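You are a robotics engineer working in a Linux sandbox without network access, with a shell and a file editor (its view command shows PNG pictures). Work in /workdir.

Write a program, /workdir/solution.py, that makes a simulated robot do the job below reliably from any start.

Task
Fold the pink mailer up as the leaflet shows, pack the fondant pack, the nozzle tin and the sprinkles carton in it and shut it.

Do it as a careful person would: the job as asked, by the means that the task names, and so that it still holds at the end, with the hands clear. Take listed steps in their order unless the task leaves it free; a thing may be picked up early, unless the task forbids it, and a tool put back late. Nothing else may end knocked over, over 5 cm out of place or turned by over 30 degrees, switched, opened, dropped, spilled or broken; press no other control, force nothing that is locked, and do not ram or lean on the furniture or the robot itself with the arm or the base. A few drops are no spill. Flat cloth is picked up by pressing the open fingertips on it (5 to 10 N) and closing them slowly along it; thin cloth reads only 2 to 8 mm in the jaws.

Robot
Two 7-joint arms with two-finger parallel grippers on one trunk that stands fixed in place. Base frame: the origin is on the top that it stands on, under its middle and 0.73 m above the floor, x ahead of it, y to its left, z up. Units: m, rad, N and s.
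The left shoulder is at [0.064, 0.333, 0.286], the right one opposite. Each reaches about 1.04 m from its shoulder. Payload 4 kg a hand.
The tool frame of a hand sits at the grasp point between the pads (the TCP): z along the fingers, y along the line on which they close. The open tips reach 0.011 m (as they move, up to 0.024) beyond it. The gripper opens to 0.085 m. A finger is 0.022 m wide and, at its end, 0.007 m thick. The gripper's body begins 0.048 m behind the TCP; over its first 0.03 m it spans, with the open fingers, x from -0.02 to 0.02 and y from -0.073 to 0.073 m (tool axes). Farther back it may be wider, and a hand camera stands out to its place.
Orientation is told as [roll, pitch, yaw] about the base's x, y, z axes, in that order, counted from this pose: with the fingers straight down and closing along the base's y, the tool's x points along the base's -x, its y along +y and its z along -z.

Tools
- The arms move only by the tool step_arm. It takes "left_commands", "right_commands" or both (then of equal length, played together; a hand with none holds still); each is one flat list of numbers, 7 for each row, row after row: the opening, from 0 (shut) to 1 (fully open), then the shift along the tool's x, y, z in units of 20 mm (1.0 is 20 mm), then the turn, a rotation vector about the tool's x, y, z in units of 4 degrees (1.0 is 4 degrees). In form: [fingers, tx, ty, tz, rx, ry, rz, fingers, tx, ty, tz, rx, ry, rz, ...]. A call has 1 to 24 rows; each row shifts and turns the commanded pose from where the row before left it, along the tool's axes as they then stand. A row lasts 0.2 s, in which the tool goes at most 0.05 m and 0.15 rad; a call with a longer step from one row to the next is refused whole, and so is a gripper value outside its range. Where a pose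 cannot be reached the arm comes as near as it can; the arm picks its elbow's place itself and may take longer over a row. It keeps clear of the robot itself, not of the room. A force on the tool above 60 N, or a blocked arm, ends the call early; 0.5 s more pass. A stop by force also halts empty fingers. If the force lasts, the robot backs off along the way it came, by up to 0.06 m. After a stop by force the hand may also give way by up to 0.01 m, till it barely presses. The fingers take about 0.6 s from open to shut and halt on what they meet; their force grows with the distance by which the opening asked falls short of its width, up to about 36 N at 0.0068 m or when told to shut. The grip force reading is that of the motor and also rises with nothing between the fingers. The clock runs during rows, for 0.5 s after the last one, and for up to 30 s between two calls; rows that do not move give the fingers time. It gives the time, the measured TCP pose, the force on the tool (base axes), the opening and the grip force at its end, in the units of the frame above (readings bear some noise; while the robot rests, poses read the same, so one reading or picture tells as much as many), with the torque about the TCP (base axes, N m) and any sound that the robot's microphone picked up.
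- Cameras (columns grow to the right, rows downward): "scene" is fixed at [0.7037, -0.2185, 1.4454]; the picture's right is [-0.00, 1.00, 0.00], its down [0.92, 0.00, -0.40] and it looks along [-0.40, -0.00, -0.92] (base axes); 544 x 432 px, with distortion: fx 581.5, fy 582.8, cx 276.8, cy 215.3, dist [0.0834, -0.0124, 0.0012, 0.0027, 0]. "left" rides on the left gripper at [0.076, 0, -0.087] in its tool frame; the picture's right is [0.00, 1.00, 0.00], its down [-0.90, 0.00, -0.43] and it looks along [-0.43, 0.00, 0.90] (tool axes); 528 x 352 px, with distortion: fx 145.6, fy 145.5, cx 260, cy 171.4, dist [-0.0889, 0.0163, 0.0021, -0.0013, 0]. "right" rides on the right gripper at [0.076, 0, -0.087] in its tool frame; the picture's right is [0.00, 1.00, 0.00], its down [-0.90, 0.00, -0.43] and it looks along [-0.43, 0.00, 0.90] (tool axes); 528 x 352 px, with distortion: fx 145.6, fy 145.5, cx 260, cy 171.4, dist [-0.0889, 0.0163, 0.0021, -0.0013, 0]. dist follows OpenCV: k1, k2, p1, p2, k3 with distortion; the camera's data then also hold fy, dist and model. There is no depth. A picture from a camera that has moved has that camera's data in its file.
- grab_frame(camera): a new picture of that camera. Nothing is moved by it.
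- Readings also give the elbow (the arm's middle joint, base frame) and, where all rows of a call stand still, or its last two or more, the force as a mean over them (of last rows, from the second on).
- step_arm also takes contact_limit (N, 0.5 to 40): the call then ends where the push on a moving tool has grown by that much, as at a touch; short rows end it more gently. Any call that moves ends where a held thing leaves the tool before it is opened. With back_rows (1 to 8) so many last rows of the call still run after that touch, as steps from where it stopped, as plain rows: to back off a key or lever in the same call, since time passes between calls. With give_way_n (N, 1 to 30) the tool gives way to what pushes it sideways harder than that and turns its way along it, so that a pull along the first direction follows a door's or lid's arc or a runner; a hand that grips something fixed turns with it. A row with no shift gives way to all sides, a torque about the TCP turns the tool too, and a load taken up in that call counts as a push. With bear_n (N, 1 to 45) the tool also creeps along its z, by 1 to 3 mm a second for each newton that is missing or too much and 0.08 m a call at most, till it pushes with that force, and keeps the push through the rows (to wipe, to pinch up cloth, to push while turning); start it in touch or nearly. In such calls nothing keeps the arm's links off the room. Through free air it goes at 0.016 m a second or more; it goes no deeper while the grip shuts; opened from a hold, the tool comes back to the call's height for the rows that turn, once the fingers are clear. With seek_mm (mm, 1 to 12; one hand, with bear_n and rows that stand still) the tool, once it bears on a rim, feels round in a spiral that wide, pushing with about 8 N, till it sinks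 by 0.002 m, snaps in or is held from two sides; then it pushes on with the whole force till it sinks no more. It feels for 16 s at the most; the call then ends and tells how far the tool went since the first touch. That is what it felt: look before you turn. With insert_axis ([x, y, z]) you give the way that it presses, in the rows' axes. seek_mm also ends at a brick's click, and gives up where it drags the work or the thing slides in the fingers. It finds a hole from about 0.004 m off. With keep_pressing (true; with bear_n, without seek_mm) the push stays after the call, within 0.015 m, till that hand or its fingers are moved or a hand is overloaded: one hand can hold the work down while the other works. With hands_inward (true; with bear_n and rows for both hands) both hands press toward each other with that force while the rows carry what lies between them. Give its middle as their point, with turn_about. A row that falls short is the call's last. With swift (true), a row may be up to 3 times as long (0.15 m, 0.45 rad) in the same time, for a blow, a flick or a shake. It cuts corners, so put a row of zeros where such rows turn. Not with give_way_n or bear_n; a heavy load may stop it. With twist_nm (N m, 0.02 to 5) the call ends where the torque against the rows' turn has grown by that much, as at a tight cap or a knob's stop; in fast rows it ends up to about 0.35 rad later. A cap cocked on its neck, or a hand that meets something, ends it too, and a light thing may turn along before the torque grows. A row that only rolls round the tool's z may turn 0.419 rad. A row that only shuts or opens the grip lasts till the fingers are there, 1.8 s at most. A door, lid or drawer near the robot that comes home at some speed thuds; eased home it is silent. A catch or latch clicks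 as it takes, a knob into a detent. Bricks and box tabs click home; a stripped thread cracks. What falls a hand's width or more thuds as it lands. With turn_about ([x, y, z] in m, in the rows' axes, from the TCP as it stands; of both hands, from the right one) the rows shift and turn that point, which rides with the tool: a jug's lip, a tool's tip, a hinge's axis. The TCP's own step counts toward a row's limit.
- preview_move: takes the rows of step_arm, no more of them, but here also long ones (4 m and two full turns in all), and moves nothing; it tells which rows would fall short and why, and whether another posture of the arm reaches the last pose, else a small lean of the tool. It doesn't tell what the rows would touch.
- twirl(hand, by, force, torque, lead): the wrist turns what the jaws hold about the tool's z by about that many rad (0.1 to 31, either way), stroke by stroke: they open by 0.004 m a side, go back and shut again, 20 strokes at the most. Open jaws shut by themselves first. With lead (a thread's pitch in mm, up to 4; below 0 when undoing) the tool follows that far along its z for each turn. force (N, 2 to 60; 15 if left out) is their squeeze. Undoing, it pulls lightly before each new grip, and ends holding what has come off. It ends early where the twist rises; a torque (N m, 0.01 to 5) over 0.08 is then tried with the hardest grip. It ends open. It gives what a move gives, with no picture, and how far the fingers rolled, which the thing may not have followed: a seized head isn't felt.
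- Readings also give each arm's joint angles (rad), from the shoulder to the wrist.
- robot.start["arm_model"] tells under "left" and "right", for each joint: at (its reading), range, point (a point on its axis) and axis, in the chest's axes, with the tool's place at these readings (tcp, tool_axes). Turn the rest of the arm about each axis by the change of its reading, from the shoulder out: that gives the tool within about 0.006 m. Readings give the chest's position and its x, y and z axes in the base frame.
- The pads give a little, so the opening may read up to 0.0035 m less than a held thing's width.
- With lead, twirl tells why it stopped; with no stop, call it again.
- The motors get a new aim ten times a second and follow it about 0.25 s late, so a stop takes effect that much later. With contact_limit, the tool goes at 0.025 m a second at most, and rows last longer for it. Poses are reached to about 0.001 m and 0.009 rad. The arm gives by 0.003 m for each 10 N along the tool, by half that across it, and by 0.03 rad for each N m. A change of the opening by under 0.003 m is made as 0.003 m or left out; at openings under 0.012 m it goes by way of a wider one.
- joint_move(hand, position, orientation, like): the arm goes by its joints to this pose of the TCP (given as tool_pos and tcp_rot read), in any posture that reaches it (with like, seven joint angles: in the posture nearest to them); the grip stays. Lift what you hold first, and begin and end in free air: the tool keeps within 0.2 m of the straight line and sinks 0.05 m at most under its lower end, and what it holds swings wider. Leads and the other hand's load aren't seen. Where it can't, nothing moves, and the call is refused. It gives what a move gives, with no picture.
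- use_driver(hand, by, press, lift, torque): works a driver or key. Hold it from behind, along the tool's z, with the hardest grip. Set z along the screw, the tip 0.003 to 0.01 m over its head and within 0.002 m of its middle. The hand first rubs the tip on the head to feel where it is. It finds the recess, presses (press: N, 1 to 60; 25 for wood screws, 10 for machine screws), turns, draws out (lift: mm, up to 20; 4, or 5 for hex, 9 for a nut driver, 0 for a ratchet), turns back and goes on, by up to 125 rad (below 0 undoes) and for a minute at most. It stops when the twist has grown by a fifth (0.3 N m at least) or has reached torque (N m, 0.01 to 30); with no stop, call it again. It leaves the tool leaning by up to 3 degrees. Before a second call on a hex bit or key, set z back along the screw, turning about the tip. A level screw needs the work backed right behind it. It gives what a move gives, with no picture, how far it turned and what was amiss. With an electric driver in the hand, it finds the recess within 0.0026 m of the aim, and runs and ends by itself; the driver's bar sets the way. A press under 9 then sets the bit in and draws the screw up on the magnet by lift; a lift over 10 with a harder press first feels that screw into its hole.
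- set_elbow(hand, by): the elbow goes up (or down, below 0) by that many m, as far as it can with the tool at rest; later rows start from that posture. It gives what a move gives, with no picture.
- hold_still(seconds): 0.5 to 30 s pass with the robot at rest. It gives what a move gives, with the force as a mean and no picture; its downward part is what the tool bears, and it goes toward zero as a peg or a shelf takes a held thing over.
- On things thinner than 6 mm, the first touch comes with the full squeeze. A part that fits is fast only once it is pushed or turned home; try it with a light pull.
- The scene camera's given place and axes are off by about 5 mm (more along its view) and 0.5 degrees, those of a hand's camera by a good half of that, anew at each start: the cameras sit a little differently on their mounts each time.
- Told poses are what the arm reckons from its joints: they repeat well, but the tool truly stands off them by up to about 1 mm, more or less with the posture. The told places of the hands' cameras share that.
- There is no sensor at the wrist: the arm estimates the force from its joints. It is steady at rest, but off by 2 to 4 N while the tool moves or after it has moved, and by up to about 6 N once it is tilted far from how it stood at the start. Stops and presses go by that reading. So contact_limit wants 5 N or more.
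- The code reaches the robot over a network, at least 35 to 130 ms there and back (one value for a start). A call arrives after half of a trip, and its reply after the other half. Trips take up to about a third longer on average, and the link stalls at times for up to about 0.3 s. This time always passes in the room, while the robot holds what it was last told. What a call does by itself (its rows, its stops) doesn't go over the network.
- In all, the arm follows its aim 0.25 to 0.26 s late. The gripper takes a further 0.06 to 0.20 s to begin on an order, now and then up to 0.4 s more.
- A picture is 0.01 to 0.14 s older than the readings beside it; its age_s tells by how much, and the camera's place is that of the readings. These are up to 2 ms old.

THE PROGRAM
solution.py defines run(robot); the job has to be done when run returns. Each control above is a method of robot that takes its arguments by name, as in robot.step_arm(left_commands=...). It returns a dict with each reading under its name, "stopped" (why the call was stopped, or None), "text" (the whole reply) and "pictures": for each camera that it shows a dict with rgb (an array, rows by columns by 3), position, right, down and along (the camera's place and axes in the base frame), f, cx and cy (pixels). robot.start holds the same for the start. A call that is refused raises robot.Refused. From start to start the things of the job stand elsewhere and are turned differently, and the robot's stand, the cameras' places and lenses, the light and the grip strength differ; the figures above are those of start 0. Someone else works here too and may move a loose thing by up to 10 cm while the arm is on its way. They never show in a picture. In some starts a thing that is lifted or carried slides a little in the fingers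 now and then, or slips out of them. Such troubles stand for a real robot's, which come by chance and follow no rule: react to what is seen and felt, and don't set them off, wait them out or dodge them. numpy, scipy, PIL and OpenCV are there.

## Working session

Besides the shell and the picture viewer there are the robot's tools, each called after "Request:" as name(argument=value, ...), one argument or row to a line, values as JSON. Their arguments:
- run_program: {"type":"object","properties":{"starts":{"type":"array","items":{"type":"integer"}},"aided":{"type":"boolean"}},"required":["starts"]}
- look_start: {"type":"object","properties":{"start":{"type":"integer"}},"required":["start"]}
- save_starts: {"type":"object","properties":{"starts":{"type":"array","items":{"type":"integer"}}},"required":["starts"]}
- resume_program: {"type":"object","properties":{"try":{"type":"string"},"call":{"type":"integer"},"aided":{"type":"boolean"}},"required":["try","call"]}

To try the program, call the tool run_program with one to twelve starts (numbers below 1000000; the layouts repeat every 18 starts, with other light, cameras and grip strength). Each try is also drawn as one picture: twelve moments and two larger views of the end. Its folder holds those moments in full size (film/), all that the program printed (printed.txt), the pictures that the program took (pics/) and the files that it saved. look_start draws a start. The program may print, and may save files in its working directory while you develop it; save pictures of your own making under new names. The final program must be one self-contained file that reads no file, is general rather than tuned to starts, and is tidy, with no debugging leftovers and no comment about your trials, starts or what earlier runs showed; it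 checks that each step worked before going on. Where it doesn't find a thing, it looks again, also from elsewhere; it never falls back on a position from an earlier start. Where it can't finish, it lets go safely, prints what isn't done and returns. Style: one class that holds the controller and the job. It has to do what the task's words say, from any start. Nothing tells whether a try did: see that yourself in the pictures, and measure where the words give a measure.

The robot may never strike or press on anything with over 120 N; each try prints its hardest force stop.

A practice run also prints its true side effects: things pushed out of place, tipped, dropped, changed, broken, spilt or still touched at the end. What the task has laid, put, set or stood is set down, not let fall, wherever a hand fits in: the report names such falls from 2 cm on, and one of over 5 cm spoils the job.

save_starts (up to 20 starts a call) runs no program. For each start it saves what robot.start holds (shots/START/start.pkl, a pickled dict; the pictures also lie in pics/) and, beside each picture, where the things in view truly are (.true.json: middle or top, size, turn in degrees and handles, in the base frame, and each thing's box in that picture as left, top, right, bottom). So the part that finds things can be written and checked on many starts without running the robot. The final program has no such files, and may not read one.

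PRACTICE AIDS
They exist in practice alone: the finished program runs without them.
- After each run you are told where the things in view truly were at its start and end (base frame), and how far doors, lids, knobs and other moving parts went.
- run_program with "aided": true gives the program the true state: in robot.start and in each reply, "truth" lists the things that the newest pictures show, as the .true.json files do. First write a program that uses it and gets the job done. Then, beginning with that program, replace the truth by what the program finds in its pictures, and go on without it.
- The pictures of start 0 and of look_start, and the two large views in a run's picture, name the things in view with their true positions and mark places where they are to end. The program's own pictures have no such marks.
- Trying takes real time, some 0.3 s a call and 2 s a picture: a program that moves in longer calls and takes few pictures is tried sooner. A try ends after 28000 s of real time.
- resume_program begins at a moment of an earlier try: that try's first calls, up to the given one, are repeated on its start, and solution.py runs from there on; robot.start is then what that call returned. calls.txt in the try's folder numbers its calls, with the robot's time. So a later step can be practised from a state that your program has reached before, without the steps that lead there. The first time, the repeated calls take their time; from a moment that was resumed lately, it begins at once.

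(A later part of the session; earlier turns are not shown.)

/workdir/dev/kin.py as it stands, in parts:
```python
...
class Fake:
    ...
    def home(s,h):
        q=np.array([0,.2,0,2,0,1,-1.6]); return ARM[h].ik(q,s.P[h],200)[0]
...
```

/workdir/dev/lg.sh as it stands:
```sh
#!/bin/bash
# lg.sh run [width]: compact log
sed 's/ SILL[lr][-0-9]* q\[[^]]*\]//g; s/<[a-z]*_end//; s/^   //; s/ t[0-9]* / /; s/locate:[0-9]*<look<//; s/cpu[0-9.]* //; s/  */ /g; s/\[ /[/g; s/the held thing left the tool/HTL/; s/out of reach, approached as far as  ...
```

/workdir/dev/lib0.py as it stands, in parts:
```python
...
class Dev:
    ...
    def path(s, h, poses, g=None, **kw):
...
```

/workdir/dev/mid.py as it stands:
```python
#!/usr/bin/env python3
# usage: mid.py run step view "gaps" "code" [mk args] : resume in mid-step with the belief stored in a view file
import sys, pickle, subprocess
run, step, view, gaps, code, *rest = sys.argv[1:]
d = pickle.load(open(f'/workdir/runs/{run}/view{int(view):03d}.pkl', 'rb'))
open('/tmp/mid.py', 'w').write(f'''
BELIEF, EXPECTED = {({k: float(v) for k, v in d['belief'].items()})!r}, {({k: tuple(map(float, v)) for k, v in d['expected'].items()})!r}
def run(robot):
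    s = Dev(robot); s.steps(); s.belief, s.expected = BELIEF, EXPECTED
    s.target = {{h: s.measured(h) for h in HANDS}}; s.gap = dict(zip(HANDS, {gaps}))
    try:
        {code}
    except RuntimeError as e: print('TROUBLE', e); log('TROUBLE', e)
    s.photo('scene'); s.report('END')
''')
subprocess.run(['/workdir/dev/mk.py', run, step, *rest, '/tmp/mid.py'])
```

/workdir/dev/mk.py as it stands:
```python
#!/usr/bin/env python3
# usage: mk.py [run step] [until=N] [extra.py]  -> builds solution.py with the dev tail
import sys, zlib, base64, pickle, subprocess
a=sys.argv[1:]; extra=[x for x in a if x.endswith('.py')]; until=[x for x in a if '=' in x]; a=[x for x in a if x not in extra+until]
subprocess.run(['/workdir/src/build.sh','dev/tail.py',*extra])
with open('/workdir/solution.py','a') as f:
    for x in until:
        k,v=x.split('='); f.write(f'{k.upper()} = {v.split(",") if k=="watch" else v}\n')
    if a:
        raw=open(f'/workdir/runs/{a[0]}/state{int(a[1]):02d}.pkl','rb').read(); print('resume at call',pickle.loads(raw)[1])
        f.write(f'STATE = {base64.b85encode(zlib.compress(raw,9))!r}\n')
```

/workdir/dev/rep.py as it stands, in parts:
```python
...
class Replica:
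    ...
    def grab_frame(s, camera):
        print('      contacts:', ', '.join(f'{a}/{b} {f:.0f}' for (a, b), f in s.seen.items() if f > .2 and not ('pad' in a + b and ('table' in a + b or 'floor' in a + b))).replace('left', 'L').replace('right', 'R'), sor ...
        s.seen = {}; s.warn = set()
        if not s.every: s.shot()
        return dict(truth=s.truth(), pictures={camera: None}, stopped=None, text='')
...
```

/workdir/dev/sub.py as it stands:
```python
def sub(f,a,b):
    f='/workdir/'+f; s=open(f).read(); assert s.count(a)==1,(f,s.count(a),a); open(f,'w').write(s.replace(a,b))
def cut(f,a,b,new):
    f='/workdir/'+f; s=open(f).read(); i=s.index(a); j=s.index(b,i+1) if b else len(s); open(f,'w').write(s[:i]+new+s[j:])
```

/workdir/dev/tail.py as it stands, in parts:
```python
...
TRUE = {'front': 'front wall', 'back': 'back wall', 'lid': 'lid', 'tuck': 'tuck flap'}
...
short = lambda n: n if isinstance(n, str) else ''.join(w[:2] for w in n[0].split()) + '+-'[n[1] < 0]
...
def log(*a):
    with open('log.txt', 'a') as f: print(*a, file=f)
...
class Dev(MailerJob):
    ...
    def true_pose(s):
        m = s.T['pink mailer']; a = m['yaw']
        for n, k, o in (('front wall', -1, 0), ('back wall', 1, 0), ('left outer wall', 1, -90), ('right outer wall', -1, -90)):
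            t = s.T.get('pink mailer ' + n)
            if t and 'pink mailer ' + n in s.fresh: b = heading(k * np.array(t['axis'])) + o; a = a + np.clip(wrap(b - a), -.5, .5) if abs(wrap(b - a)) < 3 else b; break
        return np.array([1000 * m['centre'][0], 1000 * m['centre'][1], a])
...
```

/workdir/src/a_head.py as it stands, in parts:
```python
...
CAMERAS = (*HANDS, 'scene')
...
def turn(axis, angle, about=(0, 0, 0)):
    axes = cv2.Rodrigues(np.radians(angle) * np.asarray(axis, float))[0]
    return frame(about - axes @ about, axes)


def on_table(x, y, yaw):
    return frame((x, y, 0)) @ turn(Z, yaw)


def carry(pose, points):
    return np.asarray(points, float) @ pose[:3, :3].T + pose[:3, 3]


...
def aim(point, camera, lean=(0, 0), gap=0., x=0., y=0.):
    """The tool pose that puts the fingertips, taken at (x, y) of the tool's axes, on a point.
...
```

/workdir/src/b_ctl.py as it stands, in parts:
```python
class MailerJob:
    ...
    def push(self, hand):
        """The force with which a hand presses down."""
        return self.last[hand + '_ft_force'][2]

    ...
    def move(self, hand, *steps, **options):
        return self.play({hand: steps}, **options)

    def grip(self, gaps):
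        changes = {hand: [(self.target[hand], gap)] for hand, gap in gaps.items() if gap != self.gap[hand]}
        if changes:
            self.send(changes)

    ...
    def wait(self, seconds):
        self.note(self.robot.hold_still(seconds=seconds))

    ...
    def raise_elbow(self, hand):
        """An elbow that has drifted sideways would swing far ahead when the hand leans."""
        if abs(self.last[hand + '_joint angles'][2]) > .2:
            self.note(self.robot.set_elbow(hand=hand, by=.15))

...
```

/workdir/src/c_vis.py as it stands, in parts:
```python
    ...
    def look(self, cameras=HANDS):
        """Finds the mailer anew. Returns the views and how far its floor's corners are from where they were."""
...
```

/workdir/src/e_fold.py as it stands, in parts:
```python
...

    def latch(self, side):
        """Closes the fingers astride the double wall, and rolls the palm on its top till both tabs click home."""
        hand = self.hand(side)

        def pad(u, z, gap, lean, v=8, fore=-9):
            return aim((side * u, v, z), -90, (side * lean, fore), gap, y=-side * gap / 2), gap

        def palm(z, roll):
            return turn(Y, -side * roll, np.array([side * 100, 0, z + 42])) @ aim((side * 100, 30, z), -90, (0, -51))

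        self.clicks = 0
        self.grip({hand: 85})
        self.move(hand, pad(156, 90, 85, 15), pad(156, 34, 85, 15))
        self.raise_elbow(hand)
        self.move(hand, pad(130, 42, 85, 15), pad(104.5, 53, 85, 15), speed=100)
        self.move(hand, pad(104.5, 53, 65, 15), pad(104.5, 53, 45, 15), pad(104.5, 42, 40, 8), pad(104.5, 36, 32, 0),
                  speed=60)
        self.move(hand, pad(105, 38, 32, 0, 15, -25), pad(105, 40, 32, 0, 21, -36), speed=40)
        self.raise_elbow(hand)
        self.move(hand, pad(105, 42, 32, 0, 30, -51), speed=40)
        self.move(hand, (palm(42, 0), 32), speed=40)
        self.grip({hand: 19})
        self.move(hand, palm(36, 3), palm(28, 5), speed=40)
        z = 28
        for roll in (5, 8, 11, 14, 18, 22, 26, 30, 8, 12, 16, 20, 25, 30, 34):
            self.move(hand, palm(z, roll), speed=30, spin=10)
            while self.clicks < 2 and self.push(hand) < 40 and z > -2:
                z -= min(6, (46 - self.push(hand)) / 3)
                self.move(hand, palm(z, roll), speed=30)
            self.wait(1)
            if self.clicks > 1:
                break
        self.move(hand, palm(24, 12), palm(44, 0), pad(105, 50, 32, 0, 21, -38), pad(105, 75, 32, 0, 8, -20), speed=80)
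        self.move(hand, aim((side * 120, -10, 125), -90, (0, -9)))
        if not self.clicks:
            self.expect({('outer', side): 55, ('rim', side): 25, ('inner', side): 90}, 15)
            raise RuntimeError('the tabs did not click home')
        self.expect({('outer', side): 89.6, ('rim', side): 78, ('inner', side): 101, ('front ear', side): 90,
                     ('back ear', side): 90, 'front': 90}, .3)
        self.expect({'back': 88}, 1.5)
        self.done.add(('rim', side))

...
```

```bash
cd /workdir && cat >> dev/tail.py <<'EOF'
def truth(s, tag='', names=None):
    s.fresh = set()
    for c in CAMERAS:
        for t in s.robot.grab_frame(camera=c).get('truth') or []: s.T[t['name']] = t; s.fresh.add(t['name'])
    B = np.linalg.inv(on_table(*s.true_pose())); out = f'{tag} true{s.true_pose()} z{s.T["pink mailer"]["centre"][2]}'
    for n, k in TRUE.items():
        t = s.T.get('pink mailer ' + k)
        if t and t['name'] in s.fresh and (names is None or short(n) in names): out += f' {short(n)}={t["now"]}{carry(B, 1000 * np.array(t["centre"])).round().astype(int)}'
    log(out)
EOF
cat > /tmp/y.py <<'EOF'
def palm(z, roll, side=1, u=100, v=30): return turn(Y, -side * roll, np.array([side * u, 0, z + 42])) @ aim((side * u, v, z), -90, (0, -51))
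def trial(s):
    N = ('front', 'back', 'frea+', 'baea+', 'ou+', 'ri+', 'in+'); h = 'left'
    s.look(CAMERAS)
    pad = lambda u, z, gap, lean, v=8, fore=-9: (aim((u, v, z), -90, (lean, fore), gap, y=-gap / 2), gap)
    s.grip({h: 85}); s.move(h, pad(156, 90, 85, 15), pad(156, 34, 85, 15)); s.raise_elbow(h)
    s.move(h, pad(130, 42, 85, 15), pad(104.5, 53, 85, 15), speed=100); truth(s, 'up', N)
    s.move(h, pad(104.5, 53, 65, 15), pad(104.5, 53, 45, 15), pad(104.5, 42, 40, 8), pad(104.5, 36, 32, 0), speed=60); truth(s, 'astride', N)
    s.move(h, pad(105, 38, 32, 0, 15, -25), pad(105, 40, 32, 0, 21, -36), pad(105, 42, 32, 0, 30, -51), speed=40); truth(s, 'leant', N)
    s.grip({h: 40})
    for z in (34, 28, 24, 20, 16, 13):
        s.move(h, palm(z, -3, u=96), speed=40); truth(s, f'z{z}', N)
        if s.push(h) > 38: break
EOF
dev/mid.py 046_start7 5 62 "(0,0)" "trial(s)" /tmp/y.py
```

```text
1543 solution.py
resume at call 167
```

Request:
resume_program(
  try="046_start7",
  call=223,
  aided=true,
)

```text
start 7: the program ran to its end; ended at 323 s after 44 calls; force stops 0; side effects: kit box left back ear is still touched; kit box right roll is still touched; kit box right inner is still touched; kit box right side is still touched; picture: runs/049_start7/film.png
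truly, at the start (base frame, m): pink mailer middle [0.271, -0.071, 0.002], turned 91.0 degrees; fondant pack middle [0.239, -0.417, 0.012], turned -7.0 degrees; pink mailer inside top [0.267, -0.071, 0.003], turned 91.0 degrees; nozzle tin middle [0.232, 0.281, 0.011], turned 65.0 degrees; sprinkles carton middle [0.003, 0.222, 0.013], turned -18.0 degrees; pink mailer left front ear middle [0.356, -0.195, 0.002], turned to -0.0 degrees (shut 90.0, open 0.0); pink mailer left inner wall middle [0.273, -0.267, 0.002], turned to 0.0 degrees (shut 90.0, open 0.0); pink mailer left wall top middle [0.273, -0.235, 0.002], turned to 0.0 degrees (shut 90.0, open 0.0); pink mailer left outer wall middle [0.272, -0.203, 0.002], turned to -0.0 degrees (shut 90.0, open 0.0); pink mailer front wall middle [0.356, -0.07, 0.002], turned to -0.0 degrees (shut 90.0, open 0.0); pink mailer right front ear middle [0.354, 0.055, 0.002], turned to -0.0 degrees (shut 90.0, open 0.0); pink mailer right inner wall middle [0.269, 0.126, 0.002], turned to 0.0 degrees (shut 90.0, open 0.0); pink mailer right wall top middle [0.27, 0.094, 0.002], turned to 0.0 degrees (shut 90.0, open 0.0); pink mailer right outer wall middle [0.27, 0.062, 0.002], turned to 0.0 degrees (shut 90.0, open 0.0); pink mailer left back ear middle [0.188, -0.196, 0.002], turned to 0.0 degrees (shut 90.0, open 0.0); pink mailer right back ear middle [0.186, 0.053, 0.002], turned to 0.0 degrees (shut 90.0, open 0.0)
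truly, at the end (base frame, m): pink mailer middle [0.2, -0.077, 0.002], turned 92.0 degrees; fondant pack middle [0.239, -0.417, 0.012], turned -7.0 degrees; pink mailer inside top [0.196, -0.077, 0.003], turned 92.0 degrees; nozzle tin middle [0.292, 0.328, 0.011], turned -31.0 degrees; sprinkles carton middle [0.29, -0.353, 0.013], turned 147.0 degrees; pink mailer right inner wall middle [0.198, 0.008, 0.041], turned to 121.9 degrees (shut 90.0, open 0.0); pink mailer left back ear middle [0.17, -0.178, 0.031], turned to 88.6 degrees (shut 90.0, open 0.0); pink mailer right outer wall middle [0.197, 0.026, 0.031], turned to 90.4 degrees (shut 90.0, open 0.0); pink mailer right back ear middle [0.164, 0.022, 0.031], turned to 90.1 degrees (shut 90.0, open 0.0); pink mailer right front ear middle [0.235, 0.024, 0.034], turned to 90.6 degrees (shut 90.0, open 0.0); pink mailer left outer wall middle [0.204, -0.209, 0.002], turned to 0.6 degrees (shut 90.0, open 0.0); pink mailer left front ear middle [0.24, -0.178, 0.034], turned to 84.5 degrees (shut 90.0, open 0.0); pink mailer left inner wall middle [0.204, -0.241, 0.032], turned to 88.0 degrees (shut 90.0, open 0.0); pink mailer left wall top middle [0.204, -0.241, 0.003], turned to 8.4 degrees (shut 90.0, open 0.0); pink mailer left lid wing middle [0.14, -0.192, 0.115], turned to 0.2 degrees (shut 90.0, open 0.0); pink mailer right lid wing middle [0.134, 0.035, 0.115], turned to 0.2 degrees (shut 90.0, open 0.0)
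truly, parts that move: pink mailer left front ear turns from 90 (shut) to 0 (open) degrees: -0 at the start, -0 to 84.5 on the way, 84.5 at the end; pink mailer left inner wall turns from 90 (shut) to 0 (open) degrees: 0 at the start, 0 to 88 on the way, 88 at the end; pink mailer left wall top turns from 90 (shut) to 0 (open) degrees: 0 at the start, 0 to 8.4 on the way, 8.4 at the end; pink mailer left outer wall turns from 90 (shut) to 0 (open) degrees: -0 at the start, -0 to 0.6 on the way, 0.6 at the end; pink mailer front wall turns from 90 (shut) to 0 (open) degrees: -0 at the start, -0 to -0 on the way, -0 at the end; pink mailer right front ear turns from 90 (shut) to 0 (open) degrees: -0 at the start, -0 to 90.6 on the way, 90.6 at the end; pink mailer right inner wall turns from 90 (shut) to 0 (open) degrees: 0 at the start, 0 to 127.9 on the way, 121.9 at the end; pink mailer right wall top turns from 90 (shut) to 0 (open) degrees: 0 at the start, 0 to 18 on the way, 18 at the end
```

```bash
cd /workdir; dev/lg.sh 049_start7 260 | tail -n +4 | sed 's/<<module>//; s/|R [^|]*F\[[^]]*\]//'
```

```text
c173 raise_elbow:279<trial<  ['left hand OOR: row 1']
c174 trial:1528 |L [64 8 64] g85 F[1 0 -3]  
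up true[205. -80. 88.3] z0.002 frea+=88.8[100 -37 36] baea+=89.2[100 34 32] ou+=87.4[104 0 33] ri+=9.4[105 0 65] in+=88.3[76 0 65]
c178 trial:1529 |L [88 8 37] g32 F[-1 -1 1]  
astride true[205. -80. 88.3] z0.002 frea+=89.5[100 -37 34] baea+=89.5[100 34 31] ou+=89.8[103 0 31] ri+=13.3[102 0 63] in+=125.7[83 0 45]
c182 trial:1530 |L [89 30 43] g32 F[2 -2 3]  
leant true[200. -77. 91.7] z0.002 frea+=90.0[100 -38 34] baea+=90.0[100 33 31] ou+=90.4[103 0 31] ri+=12.6[102 0 63] in+=125.8[82 0 45]
c186 grip:260<trial< |L [88 29 43] g40 F[0 -1 3] 
c187 trial:1533 |L [93 29 35] g41 F[0 0 2] 
z34 true[200. -77. 91.7] z0.002 frea+=89.9[100 -38 34] baea+=89.9[100 33 31] ou+=90.4[103 0 31] ri+=15.1[102 0 63] in+=127.9[84 -1 43]
c191 trial:1533 |L [93 29 31] g41 F[1 -1 7]  
z28 true[200. -77. 91.7] z0.002 frea+=89.9[100 -38 34] baea+=90.0[100 33 31] ou+=90.4[103 0 31] ri+=18.0[102 0 63] in+=127.4[85 -1 42]
c195 trial:1533 |L [93 29 30] g41 F[2 0 16] 
z24 true[200. -77. 91.7] z0.002 frea+=90.0[100 -38 34] baea+=90.0[100 33 31] ou+=90.4[103 0 31] in+=126.8[85 -1 42]
c199 trial:1533 |L [93 28 29] g40 F[2 0 24] 
z20 true[200. -77. 91.7] z0.002 frea+=90.0[100 -38 34] baea+=90.0[100 33 31] ou+=90.4[103 0 31] in+=126.2[85 -1 42]
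c203 trial:1533 |L [92 28 28] g40 F[3 1 33]  
z16 true[200. -77. 91.7] z0.002 frea+=90.3[100 -38 34] baea+=90.1[100 33 31] ou+=90.5[103 0 31] in+=125.0[85 -1 42]
c207 trial:1533 |L [92 27 28] g40 F[3 1 39] 
z13 true[200. -77. 91.7] z0.002 frea+=90.6[100 -38 34] baea+=90.1[100 33 31] ou+=90.4[103 0 31] in+=122.0[85 -1 41]
END v52 at[203.6 -78.3 88.8] err[3.6 -1.3 -2.9] frea+=91/85 baea+=90/89 ou+=90/49 in+=122/89
```

```bash
cd /workdir; cat > /tmp/y.py <<'EOF'
def palm(z, roll, side=1, u=100, v=30): return turn(Y, -side * roll, np.array([side * u, 0, z + 42])) @ aim((side * u, v, z), -90, (0, -51))
def trial(s):
    N = ('ou+', 'ri+', 'in+'); h = 'left'
    s.look(CAMERAS)
    pad = lambda u, z, gap, lean, v=8, fore=-9: (aim((u, v, z), -90, (lean, fore), gap, y=-gap / 2), gap)
    s.grip({h: 85}); s.move(h, pad(156, 90, 85, 15), pad(156, 34, 85, 15)); s.raise_elbow(h)
    s.move(h, pad(130, 42, 85, 15), pad(104.5, 53, 85, 15), speed=100)
    s.move(h, pad(104.5, 53, 65, 15), pad(104.5, 53, 45, 15), pad(104.5, 42, 40, 8), pad(104.5, 36, 32, 0), speed=60)
    s.move(h, pad(105, 38, 32, 0, 15, -25), pad(105, 40, 32, 0, 21, -36), pad(105, 42, 32, 0, 30, -51), speed=40)
    s.move(h, (palm(38, -12), 32), palm(27, -12), speed=40)
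    z = 27
    for roll, force in ((-12, 20), (-4, 20), (4, 20), (10, 20), (15, 20), (19, 25), (22, 35), (25, 40), (28, 42), (31, 42), (34, 42)):
        s.move(h, palm(z, roll), speed=30, spin=10)
        for _ in range(3):
            if s.clicks < 2 and s.push(h) < force - 3:
                z -= min(6, (force + 2 - s.push(h)) / 2.5); s.move(h, palm(z, roll), speed=30)
        truth(s, f'roll{roll} z{z:.0f}', N)
        if s.clicks > 1: break
EOF
dev/mid.py 046_start7 5 62 "(0,0)" "trial(s)" /tmp/y.py; cat > dev/tl.sh <<'EOF'
#!/bin/bash
# last move before each truth line of the newest run
r=${1:-$(ls /workdir/runs | tail -1)}
/workdir/dev/lg.sh $r 260 | sed 's/<<module>//; s/ z0.002//' | awk '/ true\[/{sub(/^c[0-9]* [^ ]* /,"",p); gsub(/\[[-0-9]* [-0-9]* [-0-9]*\]/,""); print $0, p; p=""; next} /click|HTL|TROUBLE|limit/{print "   " $0} {p=$0}'
EOF
chmod +x dev/tl.sh
```

```text
1548 solution.py
resume at call 167
```

Request:
resume_program(
  try="046_start7",
  call=223,
  aided=true,
)

```text
start 7: the program ran to its end; ended at 337 s after 63 calls; force stops 0; side effects: kit box left back ear is still touched; kit box right inner is still touched; kit box front is still touched; kit box right side is still touched; picture: runs/050_start7/film.png
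truly, at the start (base frame, m): pink mailer middle [0.271, -0.071, 0.002], turned 91.0 degrees; fondant pack middle [0.239, -0.417, 0.012], turned -7.0 degrees; pink mailer inside top [0.267, -0.071, 0.003], turned 91.0 degrees; nozzle tin middle [0.232, 0.281, 0.011], turned 65.0 degrees; sprinkles carton middle [0.003, 0.222, 0.013], turned -18.0 degrees; pink mailer left front ear middle [0.356, -0.195, 0.002], turned to -0.0 degrees (shut 90.0, open 0.0); pink mailer left inner wall middle [0.273, -0.267, 0.002], turned to 0.0 degrees (shut 90.0, open 0.0); pink mailer left wall top middle [0.273, -0.235, 0.002], turned to 0.0 degrees (shut 90.0, open 0.0); pink mailer left outer wall middle [0.272, -0.203, 0.002], turned to -0.0 degrees (shut 90.0, open 0.0); pink mailer front wall middle [0.356, -0.07, 0.002], turned to -0.0 degrees (shut 90.0, open 0.0); pink mailer right front ear middle [0.354, 0.055, 0.002], turned to -0.0 degrees (shut 90.0, open 0.0); pink mailer right inner wall middle [0.269, 0.126, 0.002], turned to 0.0 degrees (shut 90.0, open 0.0); pink mailer right wall top middle [0.27, 0.094, 0.002], turned to 0.0 degrees (shut 90.0, open 0.0); pink mailer right outer wall middle [0.27, 0.062, 0.002], turned to 0.0 degrees (shut 90.0, open 0.0); pink mailer left back ear middle [0.188, -0.196, 0.002], turned to 0.0 degrees (shut 90.0, open 0.0); pink mailer right back ear middle [0.186, 0.053, 0.002], turned to 0.0 degrees (shut 90.0, open 0.0)
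truly, at the end (base frame, m): pink mailer middle [0.201, -0.076, 0.002], turned 91.0 degrees; fondant pack middle [0.239, -0.417, 0.012], turned -7.0 degrees; sprinkles carton middle [0.29, -0.353, 0.013], turned 147.0 degrees; pink mailer right inner wall middle [0.199, 0.021, 0.033], turned to 104.0 degrees (shut 90.0, open 0.0); pink mailer right outer wall middle [0.199, 0.027, 0.031], turned to 90.3 degrees (shut 90.0, open 0.0); pink mailer left back ear middle [0.17, -0.177, 0.031], turned to 88.7 degrees (shut 90.0, open 0.0); pink mailer right wall top middle [0.199, 0.024, 0.06], turned to 76.4 degrees (shut 90.0, open 0.0); pink mailer right back ear middle [0.166, 0.024, 0.031], turned to 89.8 degrees (shut 90.0, open 0.0); pink mailer right front ear middle [0.234, 0.025, 0.032], turned to 89.8 degrees (shut 90.0, open 0.0); pink mailer left outer wall middle [0.204, -0.208, 0.002], turned to 0.5 degrees (shut 90.0, open 0.0); pink mailer left front ear middle [0.239, -0.177, 0.032], turned to 84.5 degrees (shut 90.0, open 0.0); pink mailer left inner wall middle [0.205, -0.24, 0.031], turned to 88.0 degrees (shut 90.0, open 0.0); pink mailer left wall top middle [0.205, -0.24, 0.003], turned to 8.3 degrees (shut 90.0, open 0.0); pink mailer left lid wing middle [0.141, -0.19, 0.115], turned to 0.2 degrees (shut 90.0, open 0.0); pink mailer right lid wing middle [0.136, 0.036, 0.115], turned to 0.2 degrees (shut 90.0, open 0.0); pink mailer back wall middle [0.143, -0.077, 0.031], turned to 86.7 degrees (shut 90.0, open 0.0)
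truly, parts that move: pink mailer left front ear turns from 90 (shut) to 0 (open) degrees: -0 at the start, -0 to 84.5 on the way, 84.5 at the end; pink mailer left inner wall turns from 90 (shut) to 0 (open) degrees: 0 at the start, 0 to 88 on the way, 88 at the end; pink mailer left wall top turns from 90 (shut) to 0 (open) degrees: 0 at the start, 0 to 8.4 on the way, 8.3 at the end; pink mailer left outer wall turns from 90 (shut) to 0 (open) degrees: -0 at the start, -0 to 0.6 on the way, 0.5 at the end; pink mailer front wall turns from 90 (shut) to 0 (open) degrees: -0 at the start, -0 to -0 on the way, -0 at the end; pink mailer right front ear turns from 90 (shut) to 0 (open) degrees: -0 at the start, -0 to 90 on the way, 89.8 at the end; pink mailer right inner wall turns from 90 (shut) to 0 (open) degrees: 0 at the start, 0 to 127.4 on the way, 104 at the end; pink mailer right wall top turns from 90 (shut) to 0 (open) degrees: 0 at the start, 0 to 77.7 on the way, 76.4 at the end
```

```bash
cd /workdir; dev/tl.sh
```

```text
roll-12 z22 true[201. -77. 91.1] ou+=90.4 ri+=18.1 in+=127.0 |L [90 29 31] g33 F[0 0 21] 
roll-4 z20 true[201. -77. 91.1] ou+=90.2 ri+=28.5 in+=124.2 |L [94 29 29] g33 F[-1 1 22] 
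roll4 z20 true[201. -77. 91.1] ou+=90.1 ri+=36.6 in+=123.4 |L [98 29 28] g33 F[-6 2 19] |R [-101 36 24] g3 F[-1 0 6] 
roll10 z18 true[201. -77. 91.1] ou+=90.1 ri+=44.5 in+=122.0 |L [101 29 27] g33 F[-7 2 22] 
roll15 z18 true[201. -77. 91.1] ou+=90.3 ri+=48.6 in+=122.7 |L [104 28 26] g33 F[-9 0 17] |R [-101 36 24] g3 F[-1 0 6] 
roll19 z15 true[201. -76. 91.1] ou+=90.4 ri+=53.9 in+=121.8 |L [107 28 26] g33 F[-9 -1 24] 
roll22 z9 true[201. -76. 91.1] ou+=90.3 ri+=62.8 in+=116.6 |L [109 28 24] g32 F[-5 1 34] |R [-100 36 24] g3 F[1 -1 7] 
roll25 z5 true[201. -76. 91.1] ou+=90.2 ri+=73.1 in+=107.1 |L [109 27 24] g33 F[-6 1 40] |R [-100 36 24] g3 F[1 -1 7] 
roll28 z2 true[201. -76. 91.1] ou+=90.1 ri+=77.7 in+=102.6 |L [110 27 23] g34 F[-8 1 43] |R [-100 36 24] g3 F[1 0 6] 
roll31 z2 true[201. -76. 91.1] ou+=90.1 ri+=77.4 in+=103.0 |L [110 28 23] g34 F[-11 5 42] 
roll34 z-0 true[201. -76. 91.1] ou+=90.3 ri+=76.4 in+=103.9 |L [109 28 24] g34 F[-12 6 47] 
```

```bash
cd /workdir; sed -i 's/side=1, u=100/side=1, u=103.5/; s/(palm(38, -12), 32), palm(27, -12)/(palm(38, -17), 32), palm(27, -17)/; s/for roll, force in (.*/for roll, force in ((-17, 20), (-4, 20), (8, 22), (13, 25), (16, 30), (18, 35), (18, 42), (18, 50), (20, 50), (22, 50), (24, 50), (26, 50)):/' /tmp/y.py
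dev/mid.py 046_start7 5 62 "(0,0)" "trial(s)" /tmp/y.py
```

```text
1548 solution.py
resume at call 167
```

Request:
resume_program(
  try="046_start7",
  call=223,
  aided=true,
)

```text
start 7: the program ran to its end; ended at 335 s after 62 calls; force stops 0; side effects: kit box left back ear is still touched; kit box right roll is still touched; kit box right inner is still touched; kit box front is still touched; picture: runs/051_start7/film.png
truly, at the start (base frame, m): pink mailer middle [0.271, -0.071, 0.002], turned 91.0 degrees; fondant pack middle [0.239, -0.417, 0.012], turned -7.0 degrees; pink mailer inside top [0.267, -0.071, 0.003], turned 91.0 degrees; nozzle tin middle [0.232, 0.281, 0.011], turned 65.0 degrees; sprinkles carton middle [0.003, 0.222, 0.013], turned -18.0 degrees; pink mailer left front ear middle [0.356, -0.195, 0.002], turned to -0.0 degrees (shut 90.0, open 0.0); pink mailer left inner wall middle [0.273, -0.267, 0.002], turned to 0.0 degrees (shut 90.0, open 0.0); pink mailer left wall top middle [0.273, -0.235, 0.002], turned to 0.0 degrees (shut 90.0, open 0.0); pink mailer left outer wall middle [0.272, -0.203, 0.002], turned to -0.0 degrees (shut 90.0, open 0.0); pink mailer front wall middle [0.356, -0.07, 0.002], turned to -0.0 degrees (shut 90.0, open 0.0); pink mailer right front ear middle [0.354, 0.055, 0.002], turned to -0.0 degrees (shut 90.0, open 0.0); pink mailer right inner wall middle [0.269, 0.126, 0.002], turned to 0.0 degrees (shut 90.0, open 0.0); pink mailer right wall top middle [0.27, 0.094, 0.002], turned to 0.0 degrees (shut 90.0, open 0.0); pink mailer right outer wall middle [0.27, 0.062, 0.002], turned to 0.0 degrees (shut 90.0, open 0.0); pink mailer left back ear middle [0.188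, -0.196, 0.002], turned to 0.0 degrees (shut 90.0, open 0.0); pink mailer right back ear middle [0.186, 0.053, 0.002], turned to 0.0 degrees (shut 90.0, open 0.0)
truly, at the end (base frame, m): pink mailer middle [0.201, -0.076, 0.002], turned 91.0 degrees; fondant pack middle [0.239, -0.417, 0.012], turned -7.0 degrees; nozzle tin middle [0.292, 0.328, 0.011], turned -31.0 degrees; sprinkles carton middle [0.29, -0.353, 0.013], turned 147.0 degrees; pink mailer right outer wall middle [0.199, 0.027, 0.031], turned to 90.2 degrees (shut 90.0, open 0.0); pink mailer right inner wall middle [0.199, 0.021, 0.032], turned to 98.9 degrees (shut 90.0, open 0.0); pink mailer left back ear middle [0.17, -0.177, 0.031], turned to 88.9 degrees (shut 90.0, open 0.0); pink mailer right wall top middle [0.199, 0.023, 0.06], turned to 81.5 degrees (shut 90.0, open 0.0); pink mailer right back ear middle [0.166, 0.023, 0.031], turned to 89.7 degrees (shut 90.0, open 0.0); pink mailer right front ear middle [0.234, 0.025, 0.032], turned to 89.7 degrees (shut 90.0, open 0.0); pink mailer left outer wall middle [0.204, -0.209, 0.002], turned to 0.5 degrees (shut 90.0, open 0.0); pink mailer left front ear middle [0.238, -0.178, 0.032], turned to 84.5 degrees (shut 90.0, open 0.0); pink mailer left inner wall middle [0.204, -0.241, 0.031], turned to 88.0 degrees (shut 90.0, open 0.0); pink mailer left wall top middle [0.204, -0.241, 0.003], turned to 8.3 degrees (shut 90.0, open 0.0); pink mailer left lid wing middle [0.141, -0.191, 0.115], turned to 0.2 degrees (shut 90.0, open 0.0); pink mailer right lid wing middle [0.136, 0.036, 0.115], turned to 0.2 degrees (shut 90.0, open 0.0)
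truly, parts that move: pink mailer left front ear turns from 90 (shut) to 0 (open) degrees: -0 at the start, -0 to 84.5 on the way, 84.5 at the end; pink mailer left inner wall turns from 90 (shut) to 0 (open) degrees: 0 at the start, 0 to 88 on the way, 88 at the end; pink mailer left wall top turns from 90 (shut) to 0 (open) degrees: 0 at the start, 0 to 8.4 on the way, 8.3 at the end; pink mailer left outer wall turns from 90 (shut) to 0 (open) degrees: -0 at the start, -0 to 0.5 on the way, 0.5 at the end; pink mailer front wall turns from 90 (shut) to 0 (open) degrees: -0 at the start, -0 to -0 on the way, -0 at the end; pink mailer right front ear turns from 90 (shut) to 0 (open) degrees: -0 at the start, -0 to 90.6 on the way, 89.7 at the end; pink mailer right inner wall turns from 90 (shut) to 0 (open) degrees: 0 at the start, 0 to 127.3 on the way, 98.9 at the end; pink mailer right wall top turns from 90 (shut) to 0 (open) degrees: 0 at the start, 0 to 81.5 on the way, 81.5 at the end
```

```bash
cd /workdir; dev/tl.sh
```

```text
roll-17 z22 true[201. -78. 91.1] ou+=90.4 ri+=18.0 in+=126.9 |L [91 29 31] g32 F[4 0 22] |R [-101 36 24] g3 F[-1 1 6] 
roll-4 z22 true[201. -78. 91.1] ou+=90.1 ri+=32.8 in+=123.7 |L [97 29 29] g32 F[-3 0 18] |R [-101 36 24] g3 F[-1 1 6] 
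roll8 z18 true[201. -77. 91.1] ou+=90.1 ri+=45.3 in+=122.0 |L [103 28 28] g32 F[-8 2 23] |R [-100 36 24] g3 F[1 1 6] 
roll13 z16 true[201. -76. 91.1] ou+=90.3 ri+=51.1 in+=121.7 |L [106 28 26] g32 F[-9 0 28] |R [-100 36 24] g3 F[1 1 6] 
roll16 z13 true[201. -76. 91.1] ou+=90.3 ri+=55.6 in+=120.4 |L [107 28 26] g32 F[-10 0 30] 
roll18 z9 true[201. -76. 91.1] ou+=90.1 ri+=64.4 in+=114.2 |L [109 27 24] g32 F[-8 -2 36] 
roll18 z5 true[201. -76. 91.1] ou+=89.9 ri+=69.4 in+=109.4 |L [109 27 23] g32 F[-7 -1 42] 
roll18 z1 true[201. -76. 91.1] ou+=89.8 ri+=69.6 in+=109.2 |L [109 26 22] g32 F[-5 -1 53] |R [-100 36 24] g3 F[2 1 6] 
roll20 z1 true[201. -76. 91.1] ou+=89.9 ri+=69.5 in+=109.2 |L [109 26 23] g32 F[-6 -1 50] |R [-100 36 24] g3 F[2 0 7] 
roll22 z1 true[201. -76. 91.1] ou+=90.4 ri+=68.8 in+=110.0 |L [109 26 23] g33 F[-8 0 52] 
   c225 trial:1534 |L [110 27 23] g33 F[-9 2 49] ['heard: click, click']
roll24 z1 true[201. -76. 91.1] ou+=90.2 ri+=80.8 in+=99.6 |L [110 27 23] g33 F[-9 2 49] ['heard: click, click']
```

```bash
cd /workdir; cat > /tmp/e.py <<'EOF'
import sys; sys.path.insert(0,'/workdir/dev')
from sub import *
cut('src/e_fold.py', "    def latch(self, side):", "        if not self.clicks:", '''    def latch(self, side):
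        """Takes the double wall between the open fingers, and presses on its top with the palm till its tabs click home.

        The hand rolls about the palm, so that the inner finger pushes the inner wall upright over the slots. The outer
        finger stays clear, or its friction would take the push.
        """
        hand = self.hand(side)

        def pad(u, z, gap, lean, v=8, fore=-9):
            return aim((side * u, v, z), -90, (side * lean, fore), gap, y=-side * gap / 2), gap

        def palm(u, z, roll):
            return turn(Y, -side * roll, np.array([side * u, 0, z + 42])) @ aim((side * u, 30, z), -90, (0, -51))

        self.clicks = 0
        self.grip({hand: 85})
        self.move(hand, pad(156, 90, 85, 15), pad(156, 34, 85, 15))
        self.raise_elbow(hand)
        self.move(hand, pad(130, 42, 85, 15), pad(104.5, 53, 85, 15), speed=100)
        self.move(hand, pad(104.5, 53, 65, 15), pad(104.5, 53, 45, 15), pad(104.5, 42, 40, 8), pad(104.5, 36, 32, 0),
                  speed=60)
        self.move(hand, pad(105, 38, 32, 0, 15, -25), pad(105, 40, 32, 0, 21, -36), speed=40)
        self.raise_elbow(hand)
        self.move(hand, pad(105, 42, 32, 0, 30, -51), speed=40)
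        for u in PIVOTS:
            z = 24
            self.move(hand, palm(u, 38, -17), palm(u, z, -17), speed=40)
            for roll, force in ((-17, 20), (6, 22), (14, 22), (22, 22), (22, 50), (24, 50), (26, 50), (28, 50)):
                self.move(hand, palm(u, z, roll), speed=30, spin=14)
                for _ in range(5):
                    if self.clicks < 2 and self.push(hand) < force - 4:
                        z -= min(7, (force - self.push(hand)) / 2.6)
                        self.move(hand, palm(u, z, roll), speed=30)
                if force > 40:
                    self.wait(1)
                if self.clicks > 1:
                    break
            self.move(hand, palm(u, 20, 14), palm(u, 24, -17), palm(u, 38, -17), speed=60)
            if self.clicks > 1:
                break
        self.move(hand, pad(105, 50, 32, 0, 21, -38), pad(105, 75, 32, 0, 8, -20), speed=80)
        self.move(hand, aim((side * 120, -10, 125), -90, (0, -9)))
''')
EOF
python3 /tmp/e.py; dev/mid.py 046_start7 5 62 "(0,0)" "s.look(CAMERAS); s.latch(1)" watch=latch "pivots=(107,)"
```

```text
1538 solution.py
resume at call 167
```

Request:
resume_program(
  try="046_start7",
  call=223,
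  aided=true,
)

```text
start 7: the program ran to its end; ended at 338 s after 76 calls; force stops 0; side effects: kit box left back ear is still touched; picture: runs/052_start7/film.png
truly, at the start (base frame, m): pink mailer middle [0.271, -0.071, 0.002], turned 91.0 degrees; fondant pack middle [0.239, -0.417, 0.012], turned -7.0 degrees; pink mailer inside top [0.267, -0.071, 0.003], turned 91.0 degrees; nozzle tin middle [0.232, 0.281, 0.011], turned 65.0 degrees; sprinkles carton middle [0.003, 0.222, 0.013], turned -18.0 degrees; pink mailer left front ear middle [0.356, -0.195, 0.002], turned to -0.0 degrees (shut 90.0, open 0.0); pink mailer left inner wall middle [0.273, -0.267, 0.002], turned to 0.0 degrees (shut 90.0, open 0.0); pink mailer left wall top middle [0.273, -0.235, 0.002], turned to 0.0 degrees (shut 90.0, open 0.0); pink mailer left outer wall middle [0.272, -0.203, 0.002], turned to -0.0 degrees (shut 90.0, open 0.0); pink mailer front wall middle [0.356, -0.07, 0.002], turned to -0.0 degrees (shut 90.0, open 0.0); pink mailer right front ear middle [0.354, 0.055, 0.002], turned to -0.0 degrees (shut 90.0, open 0.0); pink mailer right inner wall middle [0.269, 0.126, 0.002], turned to 0.0 degrees (shut 90.0, open 0.0); pink mailer right wall top middle [0.27, 0.094, 0.002], turned to 0.0 degrees (shut 90.0, open 0.0); pink mailer right outer wall middle [0.27, 0.062, 0.002], turned to 0.0 degrees (shut 90.0, open 0.0); pink mailer left back ear middle [0.188, -0.196, 0.002], turned to 0.0 degrees (shut 90.0, open 0.0); pink mailer right back ear middle [0.186, 0.053, 0.002], turned to 0.0 degrees (shut 90.0, open 0.0)
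truly, at the end (base frame, m): pink mailer middle [0.206, -0.079, 0.003], turned 89.0 degrees; fondant pack middle [0.239, -0.417, 0.012], turned -7.0 degrees; pink mailer inside top [0.202, -0.078, 0.004], turned 89.0 degrees; nozzle tin middle [0.292, 0.328, 0.011], turned -31.0 degrees; sprinkles carton middle [0.29, -0.353, 0.013], turned 147.0 degrees; pink mailer left back ear middle [0.171, -0.177, 0.03], turned to 91.1 degrees (shut 90.0, open 0.0); pink mailer left front ear middle [0.236, -0.181, 0.032], turned to 84.5 degrees (shut 90.0, open 0.0); pink mailer left outer wall middle [0.203, -0.211, 0.003], turned to 1.0 degrees (shut 90.0, open 0.0); pink mailer left inner wall middle [0.202, -0.243, 0.033], turned to 88.0 degrees (shut 90.0, open 0.0); pink mailer left wall top middle [0.202, -0.243, 0.004], turned to 8.3 degrees (shut 90.0, open 0.0); pink mailer right lid wing middle [0.145, 0.036, 0.116], turned to 0.2 degrees (shut 90.0, open 0.0); pink mailer left lid wing middle [0.141, -0.191, 0.115], turned to 0.2 degrees (shut 90.0, open 0.0); pink mailer right wall top middle [0.206, 0.022, 0.061], turned to 88.2 degrees (shut 90.0, open 0.0); pink mailer back wall middle [0.148, -0.078, 0.031], turned to 88.4 degrees (shut 90.0, open 0.0); pink mailer right outer wall middle [0.207, 0.025, 0.032], turned to 89.5 degrees (shut 90.0, open 0.0); pink mailer right inner wall middle [0.207, 0.018, 0.033], turned to 91.1 degrees (shut 90.0, open 0.0)
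truly, parts that move: pink mailer left front ear turns from 90 (shut) to 0 (open) degrees: -0 at the start, -0 to 84.5 on the way, 84.5 at the end; pink mailer left inner wall turns from 90 (shut) to 0 (open) degrees: 0 at the start, 0 to 88 on the way, 88 at the end; pink mailer left wall top turns from 90 (shut) to 0 (open) degrees: 0 at the start, 0 to 8.4 on the way, 8.3 at the end; pink mailer left outer wall turns from 90 (shut) to 0 (open) degrees: -0 at the start, -0 to 1 on the way, 1 at the end; pink mailer front wall turns from 90 (shut) to 0 (open) degrees: -0 at the start, -0 to -0 on the way, -0 at the end; pink mailer right front ear turns from 90 (shut) to 0 (open) degrees: -0 at the start, -0 to 90 on the way, 89.5 at the end; pink mailer right inner wall turns from 90 (shut) to 0 (open) degrees: 0 at the start, 0 to 127.4 on the way, 91.1 at the end; pink mailer right wall top turns from 90 (shut) to 0 (open) degrees: 0 at the start, 0 to 89.8 on the way, 88.2 at the end
```

```bash
cd /workdir; dev/lg.sh 052_start7 | tail -n +8 | sed 's/<<module>//; s/|R [^|]*F\[[^]]*\]//; s/latch:[0-9]* //'
```

```text
c189 |L [89 29 43] g31 F[2 -1 3]  in+=127 
c192 |L [93 29 32] g31 F[0 1 14]  ri+=21 in+=126 
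c195 |L [93 29 31] g31 F[0 0 14]  
c198 |L [93 29 31] g31 F[1 0 20]  
c201 |L [103 29 30] g32 F[-13 1 17]  ri+=40 in+=124 baea-=88 
c204 |L [104 29 28] g32 F[-13 1 20]  ri+=44 in+=123 
c207 |L [109 29 28] g32 F[-14 0 16]  ri+=49 in+=124 
c210 |L [110 29 27] g31 F[-12 0 21]  ri+=51 
c213 |L [113 29 28] g33 F[-16 -1 16]  ri+=57 in+=122 
c216 |L [113 29 28] g32 F[-16 -1 20]  ri+=59 in+=121 
c219 |L [113 29 28] g32 F[-17 -1 20]  
c222 |L [113 28 26] g32 F[-13 0 38]  ri+=65 in+=115 
c225 |L [113 28 25] g32 F[-12 1 46]  ri+=71 in+=109 
c228 |L [112 27 23] g32 F[-12 0 46]  ri+=78 in+=102 
c231 wait:268<latch< |L [113 27 22] g32 F[-13 -1 44]  ri+=88 in+=92 ['heard: click, click']
c234 |L [95 30 41] g31 F[0 0 1]  ri+=90 in+=90 
c237 |L [88 8 75] g31 F[0 -1 0]  ri+=88 in+=91 baea-=91 
c240 |L [120 -10 126] g31 F[-1 -1 0]  back=88 
END v52 at[203.6 -78.3 88.8] err[-2.4 0.7 -0.1] ou+=90/90 ri+=88/78 in+=91/101
```

```bash
cd /workdir; sed -i 's/for u in PIVOTS:/for u in (107, 110, 105):/; s/(.rim., side): 78, (.inner., side): 101,/("rim", side): 85, ("inner", side): 95,/' src/e_fold.py; sed -i "s/\"rim\"/'rim'/; s/\"inner\"/'inner'/" src/e_fold.py; echo == 14; dev/lg.sh 046_start14 200 | awk '/STEP 7/{f=1} f' | grep -v "rest\|swing" | head -48
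```

```text
== 14
STEP 7 packing the fondant pack c316 t490
 LOOK pack lrs d1.0 m0.000 v77 at[243.3 -0.3 90.1] err[-1.7 -0.3 0.1] back=89/91 frea-=90/90 baea-=90/90 ou-=90/90 ri-=75/78 in-=104/101
 PICK fondant pack at [290. -330.] right angle 0 lean 16 cost 4 for pick_up:1495<pack
c323 grip:260<pick_up |R [-319 -121 178] g68 F[2 1 -1] 
c324 pick_up:836<pick_up |R [-330 -53 68] g68 F[2 1 0] 
 FIT fondant pack (array([293. , -329.9]), -1, np.float64(0.08)) (array([292., -330., 12.]), 0.0)
c326 pick_up:844<pick_up |L [320 -122 171] g36 F[-1 0 0] |R [-329 -54 37] g68 F[3 0 -1] 
c327 pick_up:845<pick_up |L [321 -122 171] g36 F[-1 0 0] |R [-328 -52 20] g70 F[3 2 16] 
c328 grip:260<pick_up |L [320 -122 171] g36 F[-1 0 0] |R [-329 -49 6] g0 F[2 1 0] 
c329 grip:260<pick_up |L [321 -122 171] g36 F[-1 0 0] |R [-329 -51 13] g68 F[2 0 1] 
TROUBLE RuntimeError('the fingers did not close on the fondant pack')
c330 withdraw:339 |L [320 -122 171] g36 F[-1 0 0] |R [-330 -63 57] g68 F[0 3 -1] 
c331 travel:313<withdraw |R [-329 -63 134] g68 F[-1 2 -1] 
STEP 7 packing the fondant pack c332 AGAIN
 LOOK pack lrs d0.9 m0.000 v81 at[243.7 -0.4 90.2] err[-1.3 -0.4 0.2]
c336 travel:313<inside |L [-38 20 105] g36 F[1 1 0] |R [-320 -121 177] g68 F[1 1 -1] 
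 PICK fondant pack at [311.3 -270.3] right angle 180 lean 16 cost 4 for pick_up:1495<pack
c342 pick_up:836<pick_up |R [-269 -74 67] g68 F[0 1 0] 
 FIT fondant pack (array([308.7, -261.4]), 4, np.float64(0.26)) (array([312., -268., 21.]), -1.0)
c344 pick_up:844<pick_up |R [-260 -69 36] g68 F[0 1 1] 
c345 pick_up:845<pick_up |R [-260 -66 13] g68 F[1 1 0] 
c346 grip:260<pick_up |R [-261 -64 6] g24 F[1 1 0] 
c347 grip:260<pick_up |R [-261 -66 13] g68 F[1 1 0] 
TROUBLE RuntimeError('the fingers did not close on the fondant pack')
c348 withdraw:339 |R [-259 -79 57] g68 F[1 2 -1] 
c349 travel:313<withdraw |R [-259 -79 134] g68 F[1 2 -2] 
STEP 7 packing the fondant pack c350 AGAIN
 LOOK pack lrs d0.9 m0.000 v86 at[243.7 -0.4 90.2] err[-1.3 -0.4 0.2]
c354 travel:313<inside |L [-40 21 108] g36 F[0 -1 0] |R [-320 -120 178] g68 F[2 0 0] 
 PICK fondant pack at [310.4 -262.1] right angle 180 lean 16 cost 4 for pick_up:1495<pack
c360 pick_up:836<pick_up |L [318 -122 171] g36 F[-1 1 0] |R [-261 -73 68] g68 F[0 2 1] 
 FIT fondant pack (array([306.8, -252.3]), 4, np.float64(0.22)) (array([311., -261., 21.]), 4.0)
c362 pick_up:844<pick_up |R [-252 -67 37] g68 F[0 2 2] 
c363 pick_up:845<pick_up |R [-252 -64 14] g68 F[1 2 0] 
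c364 grip:260<pick_up |R [-252 -62 7] g24 F[1 3 1] 
c365 grip:260<pick_up |R [-252 -64 14] g68 F[0 3 1] 
TROUBLE RuntimeError('the fingers did not close on the fondant pack')
c366 withdraw:339 |R [-251 -76 57] g68 F[1 2 -1] 
c367 travel:313<withdraw |R [-251 -76 135] g68 F[1 1 -1] 
c369 grip:260<<module> |L [320 -122 173] g50 F[-1 1 -1] 
END v89 at[243.7 -0.4 90.2] err[-1.3 -0.4 0.2]
```

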